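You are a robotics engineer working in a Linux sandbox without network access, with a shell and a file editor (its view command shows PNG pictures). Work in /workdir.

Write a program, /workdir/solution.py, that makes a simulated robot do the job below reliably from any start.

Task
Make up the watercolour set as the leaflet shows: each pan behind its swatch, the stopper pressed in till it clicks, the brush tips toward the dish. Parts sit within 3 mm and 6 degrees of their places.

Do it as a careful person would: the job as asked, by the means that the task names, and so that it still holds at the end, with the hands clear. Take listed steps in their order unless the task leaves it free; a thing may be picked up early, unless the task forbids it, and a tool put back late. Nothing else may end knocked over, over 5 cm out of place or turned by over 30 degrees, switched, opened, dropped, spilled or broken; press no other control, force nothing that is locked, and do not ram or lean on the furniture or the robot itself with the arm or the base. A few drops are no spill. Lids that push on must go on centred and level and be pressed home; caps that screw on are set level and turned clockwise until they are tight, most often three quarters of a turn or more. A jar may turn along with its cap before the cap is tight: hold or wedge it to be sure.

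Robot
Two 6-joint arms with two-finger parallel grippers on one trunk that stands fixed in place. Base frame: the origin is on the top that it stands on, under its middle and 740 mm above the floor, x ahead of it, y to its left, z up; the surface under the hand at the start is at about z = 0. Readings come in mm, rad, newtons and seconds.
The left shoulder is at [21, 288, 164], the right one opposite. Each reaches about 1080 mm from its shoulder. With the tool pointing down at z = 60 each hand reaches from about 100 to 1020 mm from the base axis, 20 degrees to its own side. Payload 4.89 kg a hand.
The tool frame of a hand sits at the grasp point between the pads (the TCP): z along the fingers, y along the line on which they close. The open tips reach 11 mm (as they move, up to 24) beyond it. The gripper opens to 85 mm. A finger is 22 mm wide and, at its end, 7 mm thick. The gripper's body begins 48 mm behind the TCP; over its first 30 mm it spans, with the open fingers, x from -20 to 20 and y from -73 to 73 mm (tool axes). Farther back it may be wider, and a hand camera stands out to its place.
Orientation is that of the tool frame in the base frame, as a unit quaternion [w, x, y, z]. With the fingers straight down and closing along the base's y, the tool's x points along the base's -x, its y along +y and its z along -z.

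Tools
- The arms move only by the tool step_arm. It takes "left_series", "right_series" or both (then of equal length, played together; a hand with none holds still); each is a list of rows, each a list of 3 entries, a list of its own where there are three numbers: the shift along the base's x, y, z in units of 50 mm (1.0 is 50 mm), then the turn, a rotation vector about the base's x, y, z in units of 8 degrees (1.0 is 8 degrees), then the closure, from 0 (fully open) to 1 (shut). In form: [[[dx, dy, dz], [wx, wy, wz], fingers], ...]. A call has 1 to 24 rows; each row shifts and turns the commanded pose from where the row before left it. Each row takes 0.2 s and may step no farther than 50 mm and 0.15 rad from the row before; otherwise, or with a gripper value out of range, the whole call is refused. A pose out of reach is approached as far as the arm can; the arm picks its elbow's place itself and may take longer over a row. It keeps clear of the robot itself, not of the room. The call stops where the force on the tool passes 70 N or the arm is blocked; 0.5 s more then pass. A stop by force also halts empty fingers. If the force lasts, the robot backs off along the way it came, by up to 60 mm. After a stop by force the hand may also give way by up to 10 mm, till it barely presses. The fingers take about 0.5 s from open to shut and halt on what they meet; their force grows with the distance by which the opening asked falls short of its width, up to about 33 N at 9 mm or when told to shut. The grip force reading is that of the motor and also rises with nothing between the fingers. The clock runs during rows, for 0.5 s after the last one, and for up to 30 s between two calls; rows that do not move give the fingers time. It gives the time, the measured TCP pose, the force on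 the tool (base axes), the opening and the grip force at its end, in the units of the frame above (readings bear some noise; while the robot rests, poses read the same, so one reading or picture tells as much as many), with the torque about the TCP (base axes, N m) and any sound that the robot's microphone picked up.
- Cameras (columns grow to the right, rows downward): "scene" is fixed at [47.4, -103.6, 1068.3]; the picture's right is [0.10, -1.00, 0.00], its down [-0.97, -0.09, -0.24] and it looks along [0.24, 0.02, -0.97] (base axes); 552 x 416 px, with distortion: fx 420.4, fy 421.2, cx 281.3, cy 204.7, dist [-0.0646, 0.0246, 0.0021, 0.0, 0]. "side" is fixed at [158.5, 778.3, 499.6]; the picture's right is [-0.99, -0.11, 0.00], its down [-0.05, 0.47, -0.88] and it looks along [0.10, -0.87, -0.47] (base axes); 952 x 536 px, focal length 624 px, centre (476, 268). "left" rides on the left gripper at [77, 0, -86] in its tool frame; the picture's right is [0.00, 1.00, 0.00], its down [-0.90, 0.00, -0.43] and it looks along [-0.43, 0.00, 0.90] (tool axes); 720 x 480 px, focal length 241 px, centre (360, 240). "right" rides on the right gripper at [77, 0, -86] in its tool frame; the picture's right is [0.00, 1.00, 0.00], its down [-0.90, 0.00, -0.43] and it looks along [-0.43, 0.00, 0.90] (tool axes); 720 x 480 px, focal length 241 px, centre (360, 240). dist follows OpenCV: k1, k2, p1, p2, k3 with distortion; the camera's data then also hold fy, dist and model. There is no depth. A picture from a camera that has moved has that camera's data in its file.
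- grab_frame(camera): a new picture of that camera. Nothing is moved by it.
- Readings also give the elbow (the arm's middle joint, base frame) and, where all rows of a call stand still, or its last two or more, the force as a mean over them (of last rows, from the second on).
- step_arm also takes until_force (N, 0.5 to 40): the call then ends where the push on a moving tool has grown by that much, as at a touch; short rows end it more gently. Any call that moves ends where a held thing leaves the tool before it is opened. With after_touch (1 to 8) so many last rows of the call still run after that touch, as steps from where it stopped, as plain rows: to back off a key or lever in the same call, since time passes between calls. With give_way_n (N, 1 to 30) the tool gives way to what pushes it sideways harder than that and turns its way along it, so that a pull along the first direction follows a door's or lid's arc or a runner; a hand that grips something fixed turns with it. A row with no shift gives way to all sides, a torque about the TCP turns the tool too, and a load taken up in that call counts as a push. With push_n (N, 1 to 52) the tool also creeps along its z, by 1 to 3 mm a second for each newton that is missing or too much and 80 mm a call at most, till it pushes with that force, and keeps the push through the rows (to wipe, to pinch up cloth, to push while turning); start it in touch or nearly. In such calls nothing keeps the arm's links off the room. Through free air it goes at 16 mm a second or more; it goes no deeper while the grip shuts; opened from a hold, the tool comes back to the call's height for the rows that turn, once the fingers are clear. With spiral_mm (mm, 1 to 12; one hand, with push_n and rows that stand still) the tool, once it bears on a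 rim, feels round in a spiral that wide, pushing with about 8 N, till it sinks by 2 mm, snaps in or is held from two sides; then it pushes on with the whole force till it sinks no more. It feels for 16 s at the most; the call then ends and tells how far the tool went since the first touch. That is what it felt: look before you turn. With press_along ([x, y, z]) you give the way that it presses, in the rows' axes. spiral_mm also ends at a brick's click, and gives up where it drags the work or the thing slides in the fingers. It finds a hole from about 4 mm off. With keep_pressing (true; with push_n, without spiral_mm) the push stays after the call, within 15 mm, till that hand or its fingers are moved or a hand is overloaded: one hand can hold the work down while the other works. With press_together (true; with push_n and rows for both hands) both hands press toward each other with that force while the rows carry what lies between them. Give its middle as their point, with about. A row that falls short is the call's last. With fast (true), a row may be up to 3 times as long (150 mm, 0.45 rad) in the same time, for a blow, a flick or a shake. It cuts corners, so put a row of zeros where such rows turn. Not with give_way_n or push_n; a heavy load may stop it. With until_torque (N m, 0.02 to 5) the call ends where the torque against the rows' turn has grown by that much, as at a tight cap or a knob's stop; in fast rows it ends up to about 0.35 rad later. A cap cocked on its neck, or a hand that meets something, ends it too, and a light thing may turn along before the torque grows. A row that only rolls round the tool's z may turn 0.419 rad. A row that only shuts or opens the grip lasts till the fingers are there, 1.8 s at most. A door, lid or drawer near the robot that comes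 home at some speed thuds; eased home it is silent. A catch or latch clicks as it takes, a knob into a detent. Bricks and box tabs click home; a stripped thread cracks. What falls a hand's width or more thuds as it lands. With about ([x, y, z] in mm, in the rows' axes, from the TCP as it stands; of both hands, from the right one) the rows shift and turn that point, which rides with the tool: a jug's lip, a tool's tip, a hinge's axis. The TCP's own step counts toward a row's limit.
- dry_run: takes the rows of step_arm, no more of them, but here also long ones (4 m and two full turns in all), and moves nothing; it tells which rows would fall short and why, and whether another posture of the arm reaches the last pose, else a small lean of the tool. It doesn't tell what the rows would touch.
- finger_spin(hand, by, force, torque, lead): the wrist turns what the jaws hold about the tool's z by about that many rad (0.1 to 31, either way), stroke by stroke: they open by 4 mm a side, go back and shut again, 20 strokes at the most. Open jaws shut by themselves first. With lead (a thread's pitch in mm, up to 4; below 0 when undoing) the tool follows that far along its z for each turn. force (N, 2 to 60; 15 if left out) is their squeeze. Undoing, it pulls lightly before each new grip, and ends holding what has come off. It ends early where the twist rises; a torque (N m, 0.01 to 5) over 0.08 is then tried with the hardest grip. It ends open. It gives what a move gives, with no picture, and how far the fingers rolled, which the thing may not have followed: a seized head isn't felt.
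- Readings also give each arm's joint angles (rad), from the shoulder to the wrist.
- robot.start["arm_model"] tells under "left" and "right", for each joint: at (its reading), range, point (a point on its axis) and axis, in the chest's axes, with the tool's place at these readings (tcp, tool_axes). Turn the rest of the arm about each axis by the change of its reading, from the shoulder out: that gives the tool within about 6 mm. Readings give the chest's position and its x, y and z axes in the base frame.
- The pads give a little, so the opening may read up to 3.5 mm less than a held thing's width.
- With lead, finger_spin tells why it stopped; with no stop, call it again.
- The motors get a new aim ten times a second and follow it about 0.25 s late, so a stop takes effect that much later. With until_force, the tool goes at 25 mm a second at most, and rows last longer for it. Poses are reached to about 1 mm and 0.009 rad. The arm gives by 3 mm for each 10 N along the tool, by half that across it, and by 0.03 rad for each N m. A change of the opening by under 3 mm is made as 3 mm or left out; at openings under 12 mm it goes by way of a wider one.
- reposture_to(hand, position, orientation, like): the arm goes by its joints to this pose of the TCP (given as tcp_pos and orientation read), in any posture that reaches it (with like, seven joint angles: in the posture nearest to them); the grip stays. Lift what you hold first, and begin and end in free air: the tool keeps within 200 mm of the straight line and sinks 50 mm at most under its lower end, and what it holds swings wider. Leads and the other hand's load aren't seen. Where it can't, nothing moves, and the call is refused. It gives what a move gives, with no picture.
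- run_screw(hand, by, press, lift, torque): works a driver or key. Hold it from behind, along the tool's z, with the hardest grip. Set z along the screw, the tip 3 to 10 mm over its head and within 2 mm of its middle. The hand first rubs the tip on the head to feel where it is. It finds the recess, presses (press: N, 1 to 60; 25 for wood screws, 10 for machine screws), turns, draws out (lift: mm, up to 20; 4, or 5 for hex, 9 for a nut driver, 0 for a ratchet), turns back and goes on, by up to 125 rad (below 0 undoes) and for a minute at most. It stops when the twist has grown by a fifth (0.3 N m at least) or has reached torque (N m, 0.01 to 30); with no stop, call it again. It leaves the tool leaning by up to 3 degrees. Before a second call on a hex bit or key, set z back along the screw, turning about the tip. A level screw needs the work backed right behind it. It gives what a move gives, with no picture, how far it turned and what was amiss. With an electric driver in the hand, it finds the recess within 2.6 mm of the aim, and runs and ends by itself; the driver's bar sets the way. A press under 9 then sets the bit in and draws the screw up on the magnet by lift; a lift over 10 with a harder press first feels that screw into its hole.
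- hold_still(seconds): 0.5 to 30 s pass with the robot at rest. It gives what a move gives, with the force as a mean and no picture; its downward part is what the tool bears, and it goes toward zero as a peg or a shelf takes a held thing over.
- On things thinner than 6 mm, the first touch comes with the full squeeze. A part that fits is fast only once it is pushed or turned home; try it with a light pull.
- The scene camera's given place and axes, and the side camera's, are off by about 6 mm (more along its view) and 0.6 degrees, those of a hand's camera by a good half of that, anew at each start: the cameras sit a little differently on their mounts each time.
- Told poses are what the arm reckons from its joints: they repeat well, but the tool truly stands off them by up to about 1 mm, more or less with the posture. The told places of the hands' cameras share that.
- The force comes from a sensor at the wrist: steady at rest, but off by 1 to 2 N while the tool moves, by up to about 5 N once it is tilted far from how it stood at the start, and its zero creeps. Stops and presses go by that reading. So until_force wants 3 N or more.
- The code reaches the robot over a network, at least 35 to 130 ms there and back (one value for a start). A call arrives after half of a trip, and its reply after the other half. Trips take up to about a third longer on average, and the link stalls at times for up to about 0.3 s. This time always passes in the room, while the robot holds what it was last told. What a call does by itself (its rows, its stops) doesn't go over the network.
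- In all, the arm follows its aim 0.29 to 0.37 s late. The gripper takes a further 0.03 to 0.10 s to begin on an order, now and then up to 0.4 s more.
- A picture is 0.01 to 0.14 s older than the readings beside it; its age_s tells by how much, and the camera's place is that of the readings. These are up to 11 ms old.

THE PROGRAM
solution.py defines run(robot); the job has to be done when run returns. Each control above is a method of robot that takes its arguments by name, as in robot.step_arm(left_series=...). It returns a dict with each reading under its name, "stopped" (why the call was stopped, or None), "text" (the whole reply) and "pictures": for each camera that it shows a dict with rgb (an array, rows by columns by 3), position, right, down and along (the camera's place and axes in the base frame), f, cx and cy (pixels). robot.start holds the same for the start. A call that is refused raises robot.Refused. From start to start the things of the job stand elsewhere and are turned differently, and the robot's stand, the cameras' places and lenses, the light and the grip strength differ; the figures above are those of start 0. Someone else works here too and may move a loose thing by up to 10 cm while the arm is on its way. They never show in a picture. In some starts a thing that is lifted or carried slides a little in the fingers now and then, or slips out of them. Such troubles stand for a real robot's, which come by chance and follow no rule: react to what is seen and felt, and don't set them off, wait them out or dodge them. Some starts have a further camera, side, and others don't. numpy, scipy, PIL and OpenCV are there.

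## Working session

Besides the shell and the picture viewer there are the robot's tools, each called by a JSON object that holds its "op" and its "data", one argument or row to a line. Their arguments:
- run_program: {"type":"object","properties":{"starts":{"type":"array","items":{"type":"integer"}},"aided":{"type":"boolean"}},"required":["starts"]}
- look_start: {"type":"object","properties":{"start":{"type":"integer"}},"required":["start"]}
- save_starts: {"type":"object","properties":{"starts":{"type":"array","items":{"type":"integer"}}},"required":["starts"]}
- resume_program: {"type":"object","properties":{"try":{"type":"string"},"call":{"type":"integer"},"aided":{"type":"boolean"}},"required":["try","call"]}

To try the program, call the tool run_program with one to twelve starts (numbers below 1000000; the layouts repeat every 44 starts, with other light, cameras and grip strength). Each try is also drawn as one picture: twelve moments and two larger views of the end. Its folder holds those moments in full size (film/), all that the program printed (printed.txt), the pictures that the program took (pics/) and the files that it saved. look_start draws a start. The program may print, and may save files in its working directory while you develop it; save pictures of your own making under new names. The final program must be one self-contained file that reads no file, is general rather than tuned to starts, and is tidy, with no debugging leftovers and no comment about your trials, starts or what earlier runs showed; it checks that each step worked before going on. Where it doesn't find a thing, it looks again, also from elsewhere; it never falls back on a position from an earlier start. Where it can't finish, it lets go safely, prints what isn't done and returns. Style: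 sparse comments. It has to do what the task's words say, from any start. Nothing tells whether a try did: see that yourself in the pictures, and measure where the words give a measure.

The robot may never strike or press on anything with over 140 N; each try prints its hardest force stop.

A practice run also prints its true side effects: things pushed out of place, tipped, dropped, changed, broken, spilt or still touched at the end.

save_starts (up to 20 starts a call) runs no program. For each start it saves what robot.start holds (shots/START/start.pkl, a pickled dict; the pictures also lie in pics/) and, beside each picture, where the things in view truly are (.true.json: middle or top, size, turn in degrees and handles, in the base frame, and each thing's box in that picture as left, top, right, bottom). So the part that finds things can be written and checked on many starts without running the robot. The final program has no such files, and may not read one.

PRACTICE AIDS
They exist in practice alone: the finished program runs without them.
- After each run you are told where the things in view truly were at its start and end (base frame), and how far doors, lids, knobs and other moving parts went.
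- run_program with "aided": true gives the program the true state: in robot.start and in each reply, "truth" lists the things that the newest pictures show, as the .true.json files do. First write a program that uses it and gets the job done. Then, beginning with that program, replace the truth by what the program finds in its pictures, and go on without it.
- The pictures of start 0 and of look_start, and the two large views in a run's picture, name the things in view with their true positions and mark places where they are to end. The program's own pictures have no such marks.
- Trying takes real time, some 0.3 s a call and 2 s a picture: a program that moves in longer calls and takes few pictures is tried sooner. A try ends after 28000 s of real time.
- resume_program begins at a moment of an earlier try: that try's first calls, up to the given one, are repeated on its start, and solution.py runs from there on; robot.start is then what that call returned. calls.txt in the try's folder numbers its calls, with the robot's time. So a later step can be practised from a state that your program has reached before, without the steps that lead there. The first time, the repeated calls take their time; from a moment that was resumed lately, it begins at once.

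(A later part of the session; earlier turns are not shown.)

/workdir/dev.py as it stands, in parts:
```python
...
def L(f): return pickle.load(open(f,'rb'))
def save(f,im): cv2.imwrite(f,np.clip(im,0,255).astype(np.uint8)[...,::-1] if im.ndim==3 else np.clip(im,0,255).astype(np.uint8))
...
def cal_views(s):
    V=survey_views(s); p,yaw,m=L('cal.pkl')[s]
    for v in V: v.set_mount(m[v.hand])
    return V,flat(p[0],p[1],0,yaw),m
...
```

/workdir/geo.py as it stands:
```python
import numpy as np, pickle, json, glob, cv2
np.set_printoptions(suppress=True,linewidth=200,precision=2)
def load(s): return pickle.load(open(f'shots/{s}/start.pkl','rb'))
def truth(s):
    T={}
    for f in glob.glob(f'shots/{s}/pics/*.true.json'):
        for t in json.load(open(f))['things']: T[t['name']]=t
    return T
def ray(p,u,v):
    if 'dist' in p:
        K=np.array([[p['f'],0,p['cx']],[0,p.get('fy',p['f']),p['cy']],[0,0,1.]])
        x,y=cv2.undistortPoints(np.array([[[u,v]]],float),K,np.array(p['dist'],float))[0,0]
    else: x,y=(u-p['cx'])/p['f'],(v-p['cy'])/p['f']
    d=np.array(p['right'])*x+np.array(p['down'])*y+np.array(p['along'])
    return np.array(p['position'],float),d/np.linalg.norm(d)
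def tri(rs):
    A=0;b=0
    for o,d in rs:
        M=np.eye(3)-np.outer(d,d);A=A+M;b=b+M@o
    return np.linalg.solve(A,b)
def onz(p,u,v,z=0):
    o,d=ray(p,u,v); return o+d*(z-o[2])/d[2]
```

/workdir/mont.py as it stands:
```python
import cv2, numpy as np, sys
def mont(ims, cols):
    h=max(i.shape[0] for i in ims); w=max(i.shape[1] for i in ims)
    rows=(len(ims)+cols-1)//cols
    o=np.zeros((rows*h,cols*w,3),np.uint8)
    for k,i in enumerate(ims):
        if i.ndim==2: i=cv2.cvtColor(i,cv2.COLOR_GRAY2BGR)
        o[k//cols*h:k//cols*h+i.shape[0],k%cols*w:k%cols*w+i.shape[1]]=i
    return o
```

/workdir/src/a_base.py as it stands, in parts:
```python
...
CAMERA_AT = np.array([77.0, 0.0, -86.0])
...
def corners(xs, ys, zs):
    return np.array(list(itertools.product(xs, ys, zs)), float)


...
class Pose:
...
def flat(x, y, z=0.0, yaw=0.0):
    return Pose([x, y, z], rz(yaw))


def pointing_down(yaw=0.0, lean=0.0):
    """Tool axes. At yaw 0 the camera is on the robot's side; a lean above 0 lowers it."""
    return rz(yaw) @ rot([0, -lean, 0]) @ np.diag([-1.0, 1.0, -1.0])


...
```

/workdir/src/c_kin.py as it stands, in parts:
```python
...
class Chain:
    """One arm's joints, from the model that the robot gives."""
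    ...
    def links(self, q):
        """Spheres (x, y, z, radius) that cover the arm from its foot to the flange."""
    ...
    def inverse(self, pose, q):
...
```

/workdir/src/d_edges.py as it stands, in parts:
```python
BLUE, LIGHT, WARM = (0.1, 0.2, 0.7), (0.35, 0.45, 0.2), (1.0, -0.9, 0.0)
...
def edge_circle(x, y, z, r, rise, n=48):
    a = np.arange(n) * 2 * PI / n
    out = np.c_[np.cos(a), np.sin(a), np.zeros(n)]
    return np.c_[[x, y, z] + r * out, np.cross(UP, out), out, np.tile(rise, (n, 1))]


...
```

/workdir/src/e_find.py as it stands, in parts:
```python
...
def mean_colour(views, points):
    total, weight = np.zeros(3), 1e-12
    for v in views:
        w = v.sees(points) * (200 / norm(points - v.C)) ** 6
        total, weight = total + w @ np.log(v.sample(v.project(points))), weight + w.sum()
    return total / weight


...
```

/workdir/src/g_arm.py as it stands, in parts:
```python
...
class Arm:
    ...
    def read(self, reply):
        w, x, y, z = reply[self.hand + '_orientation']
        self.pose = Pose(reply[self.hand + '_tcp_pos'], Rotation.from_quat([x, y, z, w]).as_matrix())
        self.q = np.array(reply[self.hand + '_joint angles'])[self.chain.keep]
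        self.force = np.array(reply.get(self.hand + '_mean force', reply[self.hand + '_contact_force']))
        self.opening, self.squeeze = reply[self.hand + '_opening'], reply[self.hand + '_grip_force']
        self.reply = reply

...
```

```bash
cd /workdir && cat > t5.py <<'E'
exec(open('dev.py').read())
d=geo.load(0); ch=Chain(d['arm_model']['right'],d['chest position'],d['chest axes'])
def cam(c,yaw,lean):
    R=pointing_down(math.radians(yaw),math.radians(lean)); return Pose(np.array(c)-R@CAMERA_AT,R)
for T in [Pose([380,-385,330],pointing_down()),Pose([380,-300,330],pointing_down()),Pose([420,-280,330],pointing_down())]+[cam([c[0],-c[1],c[2]],-yaw,l) for c,yaw,l in [([290,330,310],0,-25.5),([290,300,310],0,-25.5),([290,300,300],0,5),([290,280,300],0,5),([290,60,300],0,5),([250,20,300],0,-25.5),([300,-70,230],60,-8),([300,70,230],-80,-8)]]:
    q=ch.inverse(T,ch.q0); Lk=ch.links(q)[5:]; i=(Lk[:,1]-Lk[:,3]).argmin(); print(T.p,q,Lk[i],Lk[i,1]-Lk[i,3])
for s in range(32):
    d=geo.load(s); T=geo.truth(s); b=[t for k,t in T.items() if 'cane' in k]
    ch=Chain(d['arm_model']['right'],d['chest position'],d['chest axes']); Lk=ch.links(ch.q0)
    print(s,d['left_tcp_pos'],d['right_tcp_pos'],'wall',b and b[0]['centre'][1]-325,round((Lk[:,1]-Lk[:,3]).min()),d['chest position'],d['arm_model']['left']['point'][0], 'side' in d['pictures'])
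E
python t5.py
```

```text
[ 380. -385.  330.] [-0.32 -0.48  1.97  1.49  1.57 -0.32] [ 240.65 -487.29  571.97   43.  ] -530.2875838292209
[ 380. -300.  330.] [-0.04 -0.43  1.94  1.51  1.57 -0.04] [  60.  -419.9  163.8   62. ] -481.9
[ 420. -280.  330.] [ 0.02 -0.31  1.87  1.56  1.57  0.02] [  60.  -419.9  163.8   62. ] -481.9
[ 322.48 -330.    199.23] [-0.12 -0.27  2.13  1.42  1.62 -0.11] [ 319.75 -458.88  460.49   43.  ] -501.8807231987218
[ 322.48 -300.    199.23] [-0.04 -0.25  2.11  1.42  1.59 -0.03] [  60.  -419.9  163.8   62. ] -481.9
[ 374.2  -300.    221.04] [-0.05 -0.48  2.27  1.88  1.57 -0.05] [  60.  -419.9  163.8   62. ] -481.9
[ 374.2  -280.    221.04] [ 0.02 -0.45  2.26  1.9   1.57  0.02] [  60.  -419.9  163.8   62. ] -481.9
[374.2  -60.   221.04] [ 0.59 -0.06  1.97  1.99  1.62  0.59] [  36.08 -427.63  588.13   62.  ] -489.6307135312941
[282.48 -20.   189.23] [0.62 0.1  1.85 1.57 1.32 0.58] [  60.  -419.9  163.8   62. ] -481.9
[332.14  14.33 134.12] [0.68 0.12 2.03 2.17 1.43 1.73] [  60.  -419.9  163.8   62. ] -481.9
[311.16  -6.69 134.12] [ 0.79  0.14  1.96  1.99  1.65 -0.61] [  60.  -419.9  163.8   62. ] -481.9
0 [543.9, 136.9, 308.1] [513.0, -226.5, 288.6] wall -627.0 -494 [0.0, 0.1, 163.8] [60.0, 420.0, 0.0] True
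1 [593.3, 342.2, 315.4] [542.6, -142.3, 319.2] wall -577.0 -494 [0.1, 0.0, 164.1] [60.0, 420.0, 0.0] True
2 [644.5, 291.6, 272.6] [538.4, -158.9, 339.8] wall -577.0 -494 [0.0, 0.1, 163.9] [60.0, 420.0, 0.0] True
3 [532.7, 177.1, 328.9] [568.6, -195.4, 309.1] wall -577.0 -494 [0.0, 0.0, 164.2] [60.0, 420.0, 0.0] True
4 [600.1, 233.5, 239.1] [634.3, -243.1, 274.6] wall -577.0 -494 [-0.1, -0.1, 164.1] [60.0, 420.0, 0.0] True
5 [544.4, 505.0, 342.3] [388.4, 10.4, 347.2] wall -527.0 -494 [-0.1, -0.1, 164.0] [60.0, 420.0, 0.0] True
6 [593.2, 471.7, 265.5] [558.5, -50.6, 296.7] wall -527.0 -494 [0.2, -0.0, 163.8] [60.0, 420.0, 0.0] True
7 [572.4, 292.6, 276.5] [522.5, -203.6, 282.2] wall -577.0 -494 [0.1, 0.1, 164.0] [60.0, 420.0, 0.0] True
8 [474.1, 387.1, 338.7] [546.0, -124.3, 337.2] wall -527.0 -494 [-0.1, 0.0, 164.0] [60.0, 420.0, 0.0] True
9 [597.3, 206.7, 337.3] [597.3, -405.0, 241.0] wall -627.0 -563 [0.0, 0.2, 164.0] [60.0, 420.0, 0.0] True
10 [531.3, 180.3, 319.6] [706.6, -379.7, 243.3] wall -577.0 -548 [-0.1, 0.0, 164.2] [60.0, 420.0, 0.0] True
11 [604.3, 244.0, 267.2] [595.6, -186.0, 294.4] wall -577.0 -494 [-0.1, 0.0, 163.9] [60.0, 420.0, 0.0] True
12 [585.0, 406.7, 274.5] [539.2, -155.1, 336.2] wall -577.0 -494 [0.3, -0.0, 163.8] [60.0, 420.0, 0.0] True
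13 [526.0, 321.5, 277.8] [544.9, -132.3, 287.8] wall -577.0 -494 [0.0, -0.2, 163.9] [60.0, 420.0, 0.0] True
14 [492.6, 269.6, 271.7] [570.3, -192.1, 289.2] wall -577.0 -494 [0.0, -0.1, 163.9] [60.0, 420.0, 0.0] True
15 [484.6, 459.6, 257.1] [474.4, -19.9, 273.8] wall -527.0 -494 [0.1, -0.1, 164.1] [60.0, 420.0, 0.0] True
16 [551.4, 101.6, 241.7] [500.5, -368.1, 309.5] wall -677.0 -531 [0.1, -0.1, 163.9] [60.0, 420.0, 0.0] True
17 [539.9, 152.0, 267.6] [564.5, -417.4, 286.2] wall -677.0 -571 [0.0, -0.1, 164.0] [60.0, 420.0, 0.0] True
18 [517.0, 398.3, 242.7] [554.9, -83.3, 319.1] wall -527.0 -494 [-0.0, -0.1, 164.1] [60.0, 420.0, 0.0] True
19 [515.7, 381.3, 290.0] [553.0, -94.4, 315.2] wall -577.0 -494 [0.0, -0.1, 164.0] [60.0, 420.0, 0.0] True
20 [550.7, 107.3, 291.5] [588.4, -436.9, 306.6] wall -627.0 -587 [-0.1, 0.0, 164.1] [60.0, 420.0, 0.0] True
21 [593.3, 284.5, 273.9] [560.0, -198.8, 346.6] wall -577.0 -494 [-0.1, 0.1, 164.0] [60.0, 420.0, 0.0] True
22 [543.4, 140.0, 315.5] [521.5, -205.8, 267.9] wall -627.0 -494 [-0.2, 0.2, 164.2] [60.0, 420.0, 0.0] True
23 [600.0, 410.5, 255.2] [581.8, -152.7, 329.7] wall -577.0 -494 [0.2, -0.1, 163.9] [60.0, 420.0, 0.0] True
24 [568.8, 407.7, 326.0] [548.9, -116.9, 311.7] wall -527.0 -494 [0.1, -0.1, 163.8] [60.0, 420.0, 0.0] True
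25 [517.0, 217.7, 243.1] [599.4, -363.5, 259.8] wall -627.0 -531 [-0.0, 0.0, 163.9] [60.0, 420.0, 0.0] True
26 [515.5, 221.3, 335.3] [517.1, -218.2, 240.3] wall -627.0 -494 [0.0, -0.1, 164.0] [60.0, 420.0, 0.0] True
27 [561.4, 234.1, 311.4] [511.1, -231.6, 343.9] wall -677.0 -494 [0.1, 0.3, 164.0] [60.0, 420.0, 0.0] True
28 [586.3, 230.2, 260.2] [522.0, -204.4, 311.9] wall -577.0 -494 [0.1, 0.0, 163.9] [60.0, 420.0, 0.0] True
29 [627.7, 329.0, 263.2] [534.0, -171.9, 346.4] wall -577.0 -494 [0.1, 0.1, 164.0] [60.0, 420.0, 0.0] True
30 [519.1, 319.5, 245.9] [539.5, -154.0, 293.4] wall -527.0 -494 [-0.1, 0.2, 163.9] [60.0, 420.0, 0.0] True
31 [532.3, 178.0, 328.9] [594.5, -250.4, 293.8] wall -577.0 -494 [-0.1, 0.1, 163.8] [60.0, 420.0, 0.0] True
```

```bash
cd /workdir && python - <<'E'
exec(open('dev.py').read())
ims=[]
for s in range(32):
    d=geo.load(s)
    if 'side' in d['pictures']: ims.append(cv2.resize(d['pictures']['side']['rgb'],(634,357),interpolation=cv2.INTER_AREA)); print(s,end=' ')
save('v/a.png',mont(ims[:12],3))
E
```

```text
0 1 2 3 4 5 6 7 8 9 10 11 12 13 14 15 16 17 18 19 20 21 22 23 24 25 26 27 28 29 30 31 
```

View /workdir/v/a.png

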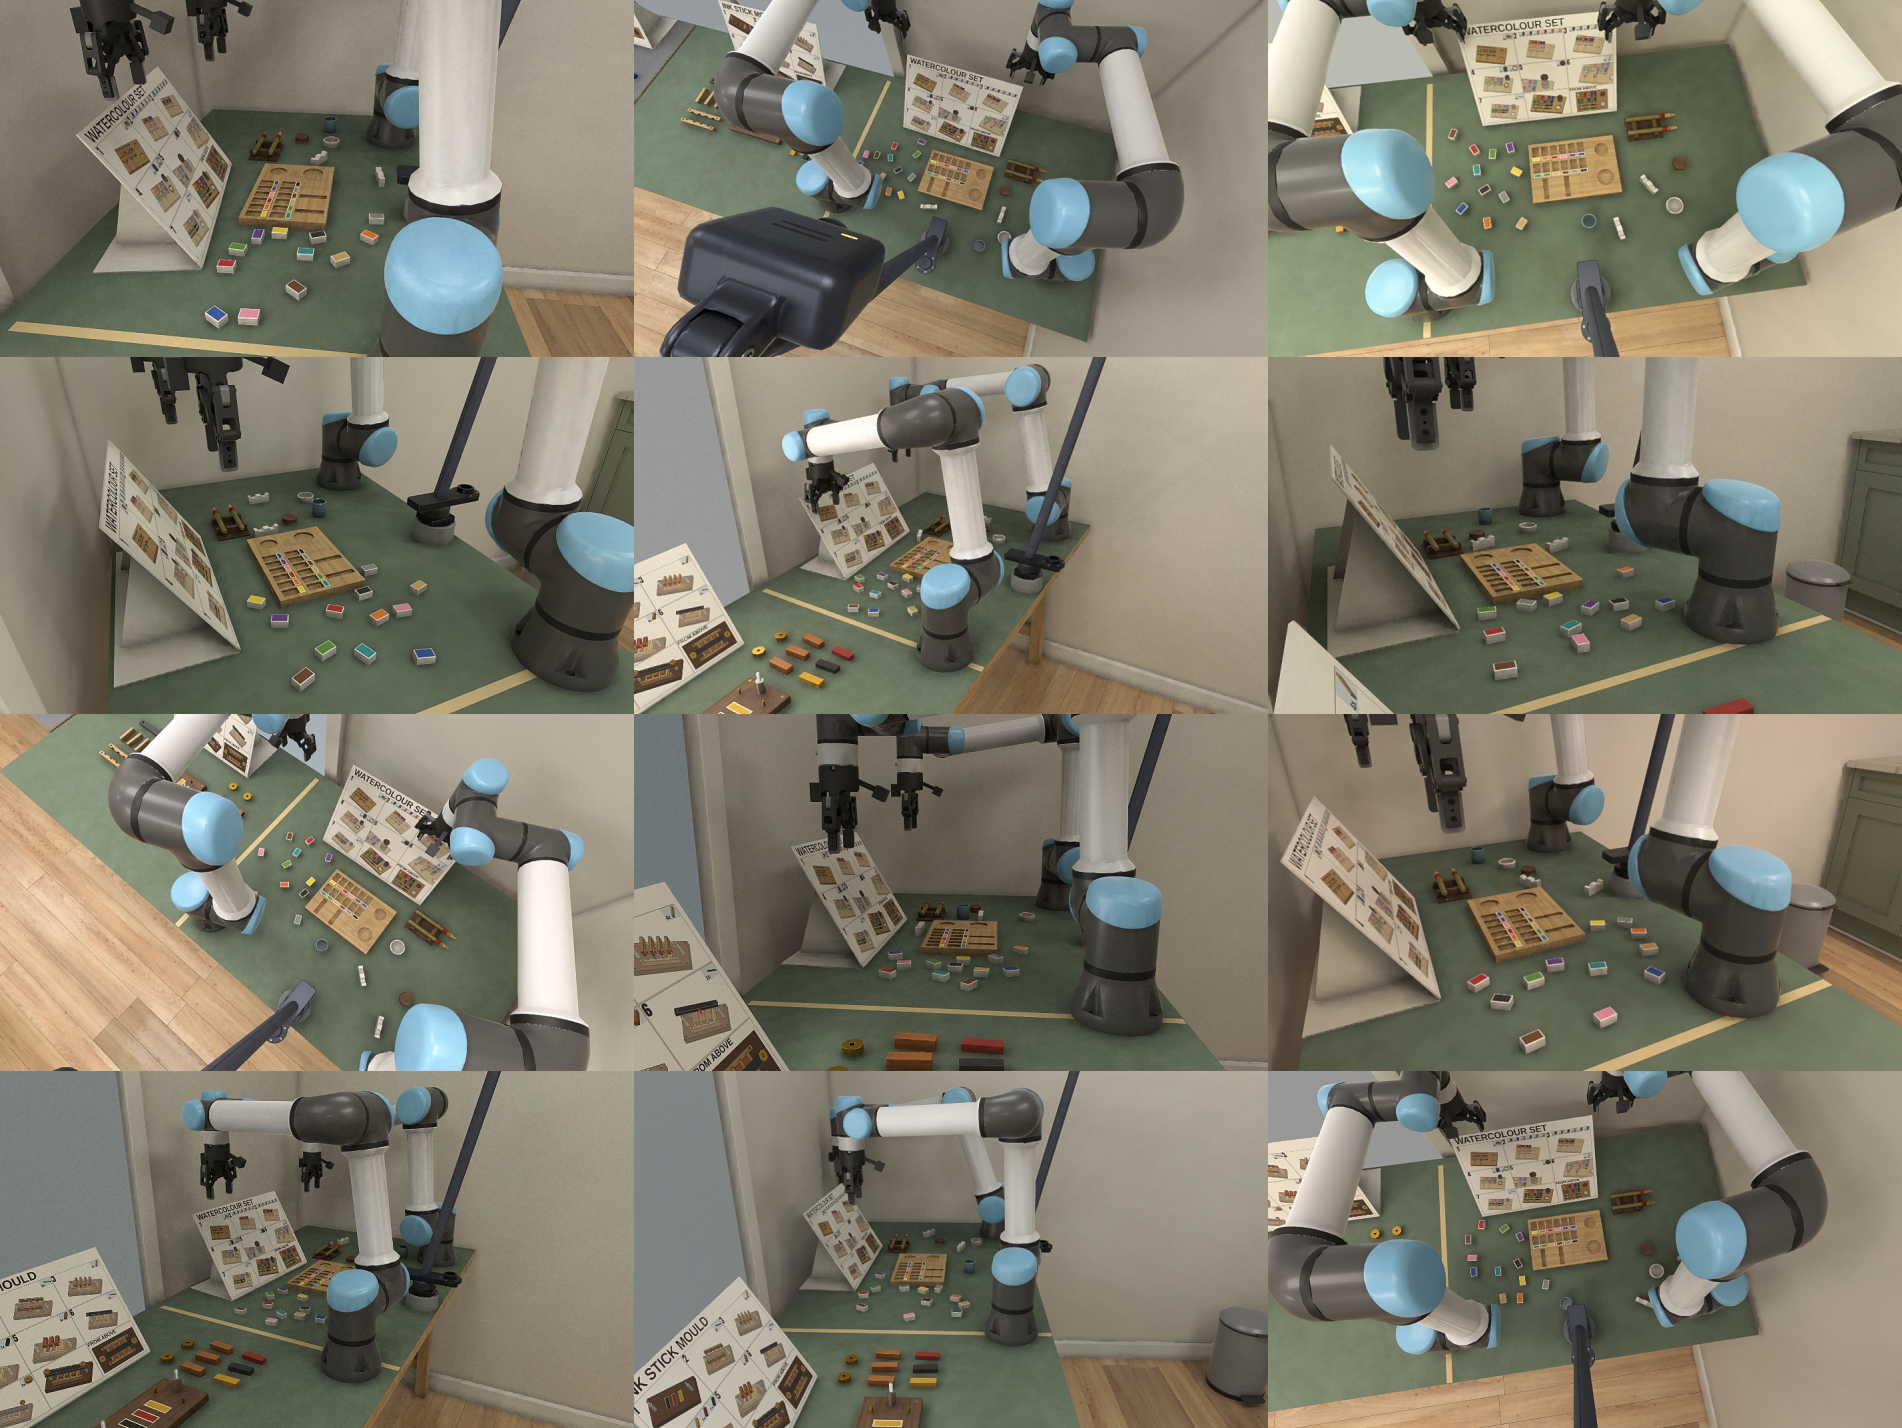

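```bash
cd /workdir && cat > t6.py <<'E'
exec(open('dev.py').read())
ims=[]
m=np.array([1.35,-6.1,-.8,.0086,.0017,-.0024])
for k in range(9):
    p=L(f'runs/004_start0/parts{k}.pkl'); ims.append(p['rgb'][:400,60:660])
save('v/a.png',mont(ims,3))
for s in (0,9,15,25):
    V,tr,m=cal_views(s); T=geo.truth(s)
    def c(P,pts): x=mean_colour(V,P(pts)); return np.array([x[0]-x[1],x[2]-x[1],x[1]])
    for k,t in T.items():
        P=flat(*t['centre'][:2],0,np.radians(t['yaw']))
        if 'pot' in k: print(s,k,c(P,corners((-8,0,8),(-8,0,8),(42,))),c(P,edge_circle(0,0,42,18.5,LIGHT)[:,:3]))
        if 'dish' in k: print(s,k,c(P,corners((-8,0,8),(-8,0,8),(18,))),c(P,edge_circle(0,0,18,22.5,LIGHT)[:,:3]))
        if 'rest' in k: print(s,k,c(P,corners((-3,0,3),(-27,-15,0,15,27),(22,))))
        if 'cane' in k: print(s,k,c(P,corners(range(-70,20,5),(-2,0,2),(27,))),c(P,corners((32,36,40),(-2,0,2),(27,))),c(P,corners((52,58,64),(-1,0,1),(26,))))
    x,y={0:(326,-368),9:(345,-250),15:(287,-388),25:(304,-278)}[s]; print('stopper',c(flat(x,y),corners((-8,0,8),(-8,0,8),(20,))))
E
python t6.py
```

```text
0 mixing dish [-0.02 -0.    0.51] [-0.02 -0.01  0.64]
0 water pot [-0.3   0.17 -0.81] [-0.17  0.1   0.15]
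0 brush rest [-0.03  0.02  0.84]
0 small cane brush [ 0.04 -0.4   0.09] [ 1.24 -0.4  -1.11] [ 0.18 -0.48 -0.07]
stopper [ 0.2  -0.17 -0.31]
9 mixing dish [-0.03  0.01  0.57] [-0.02 -0.01  0.58]
9 water pot [-0.28  0.16 -0.94] [-0.17  0.11  0.2 ]
9 brush rest [-0.02 -0.03  0.63]
9 small cane brush [ 0.05 -0.43  0.07] [ 1.28 -0.42 -1.14] [ 0.19 -0.51 -0.01]
stopper [ 0.2  -0.18 -0.28]
15 mixing dish [-0.01 -0.02  0.32] [-0.02 -0.02  0.62]
15 water pot [-0.32  0.17 -1.02] [-0.15  0.07  0.11]
15 brush rest [-0.01 -0.02  0.76]
15 small cane brush [ 0.06 -0.5  -0.03] [ 1.36 -0.39 -1.21] [ 0.19 -0.47  0.09]
stopper [-0.16 -0.14 -0.04]
25 mixing dish [-0.02  0.    0.39] [-0.01 -0.    0.75]
25 water pot [-0.31  0.17 -0.84] [-0.15  0.09  0.26]
25 brush rest [-0.02 -0.01  0.69]
25 small cane brush [ 0.05 -0.42  0.09] [ 1.25 -0.38 -1.11] [ 0.19 -0.48 -0.01]
stopper [ 0.17 -0.14 -0.23]
```

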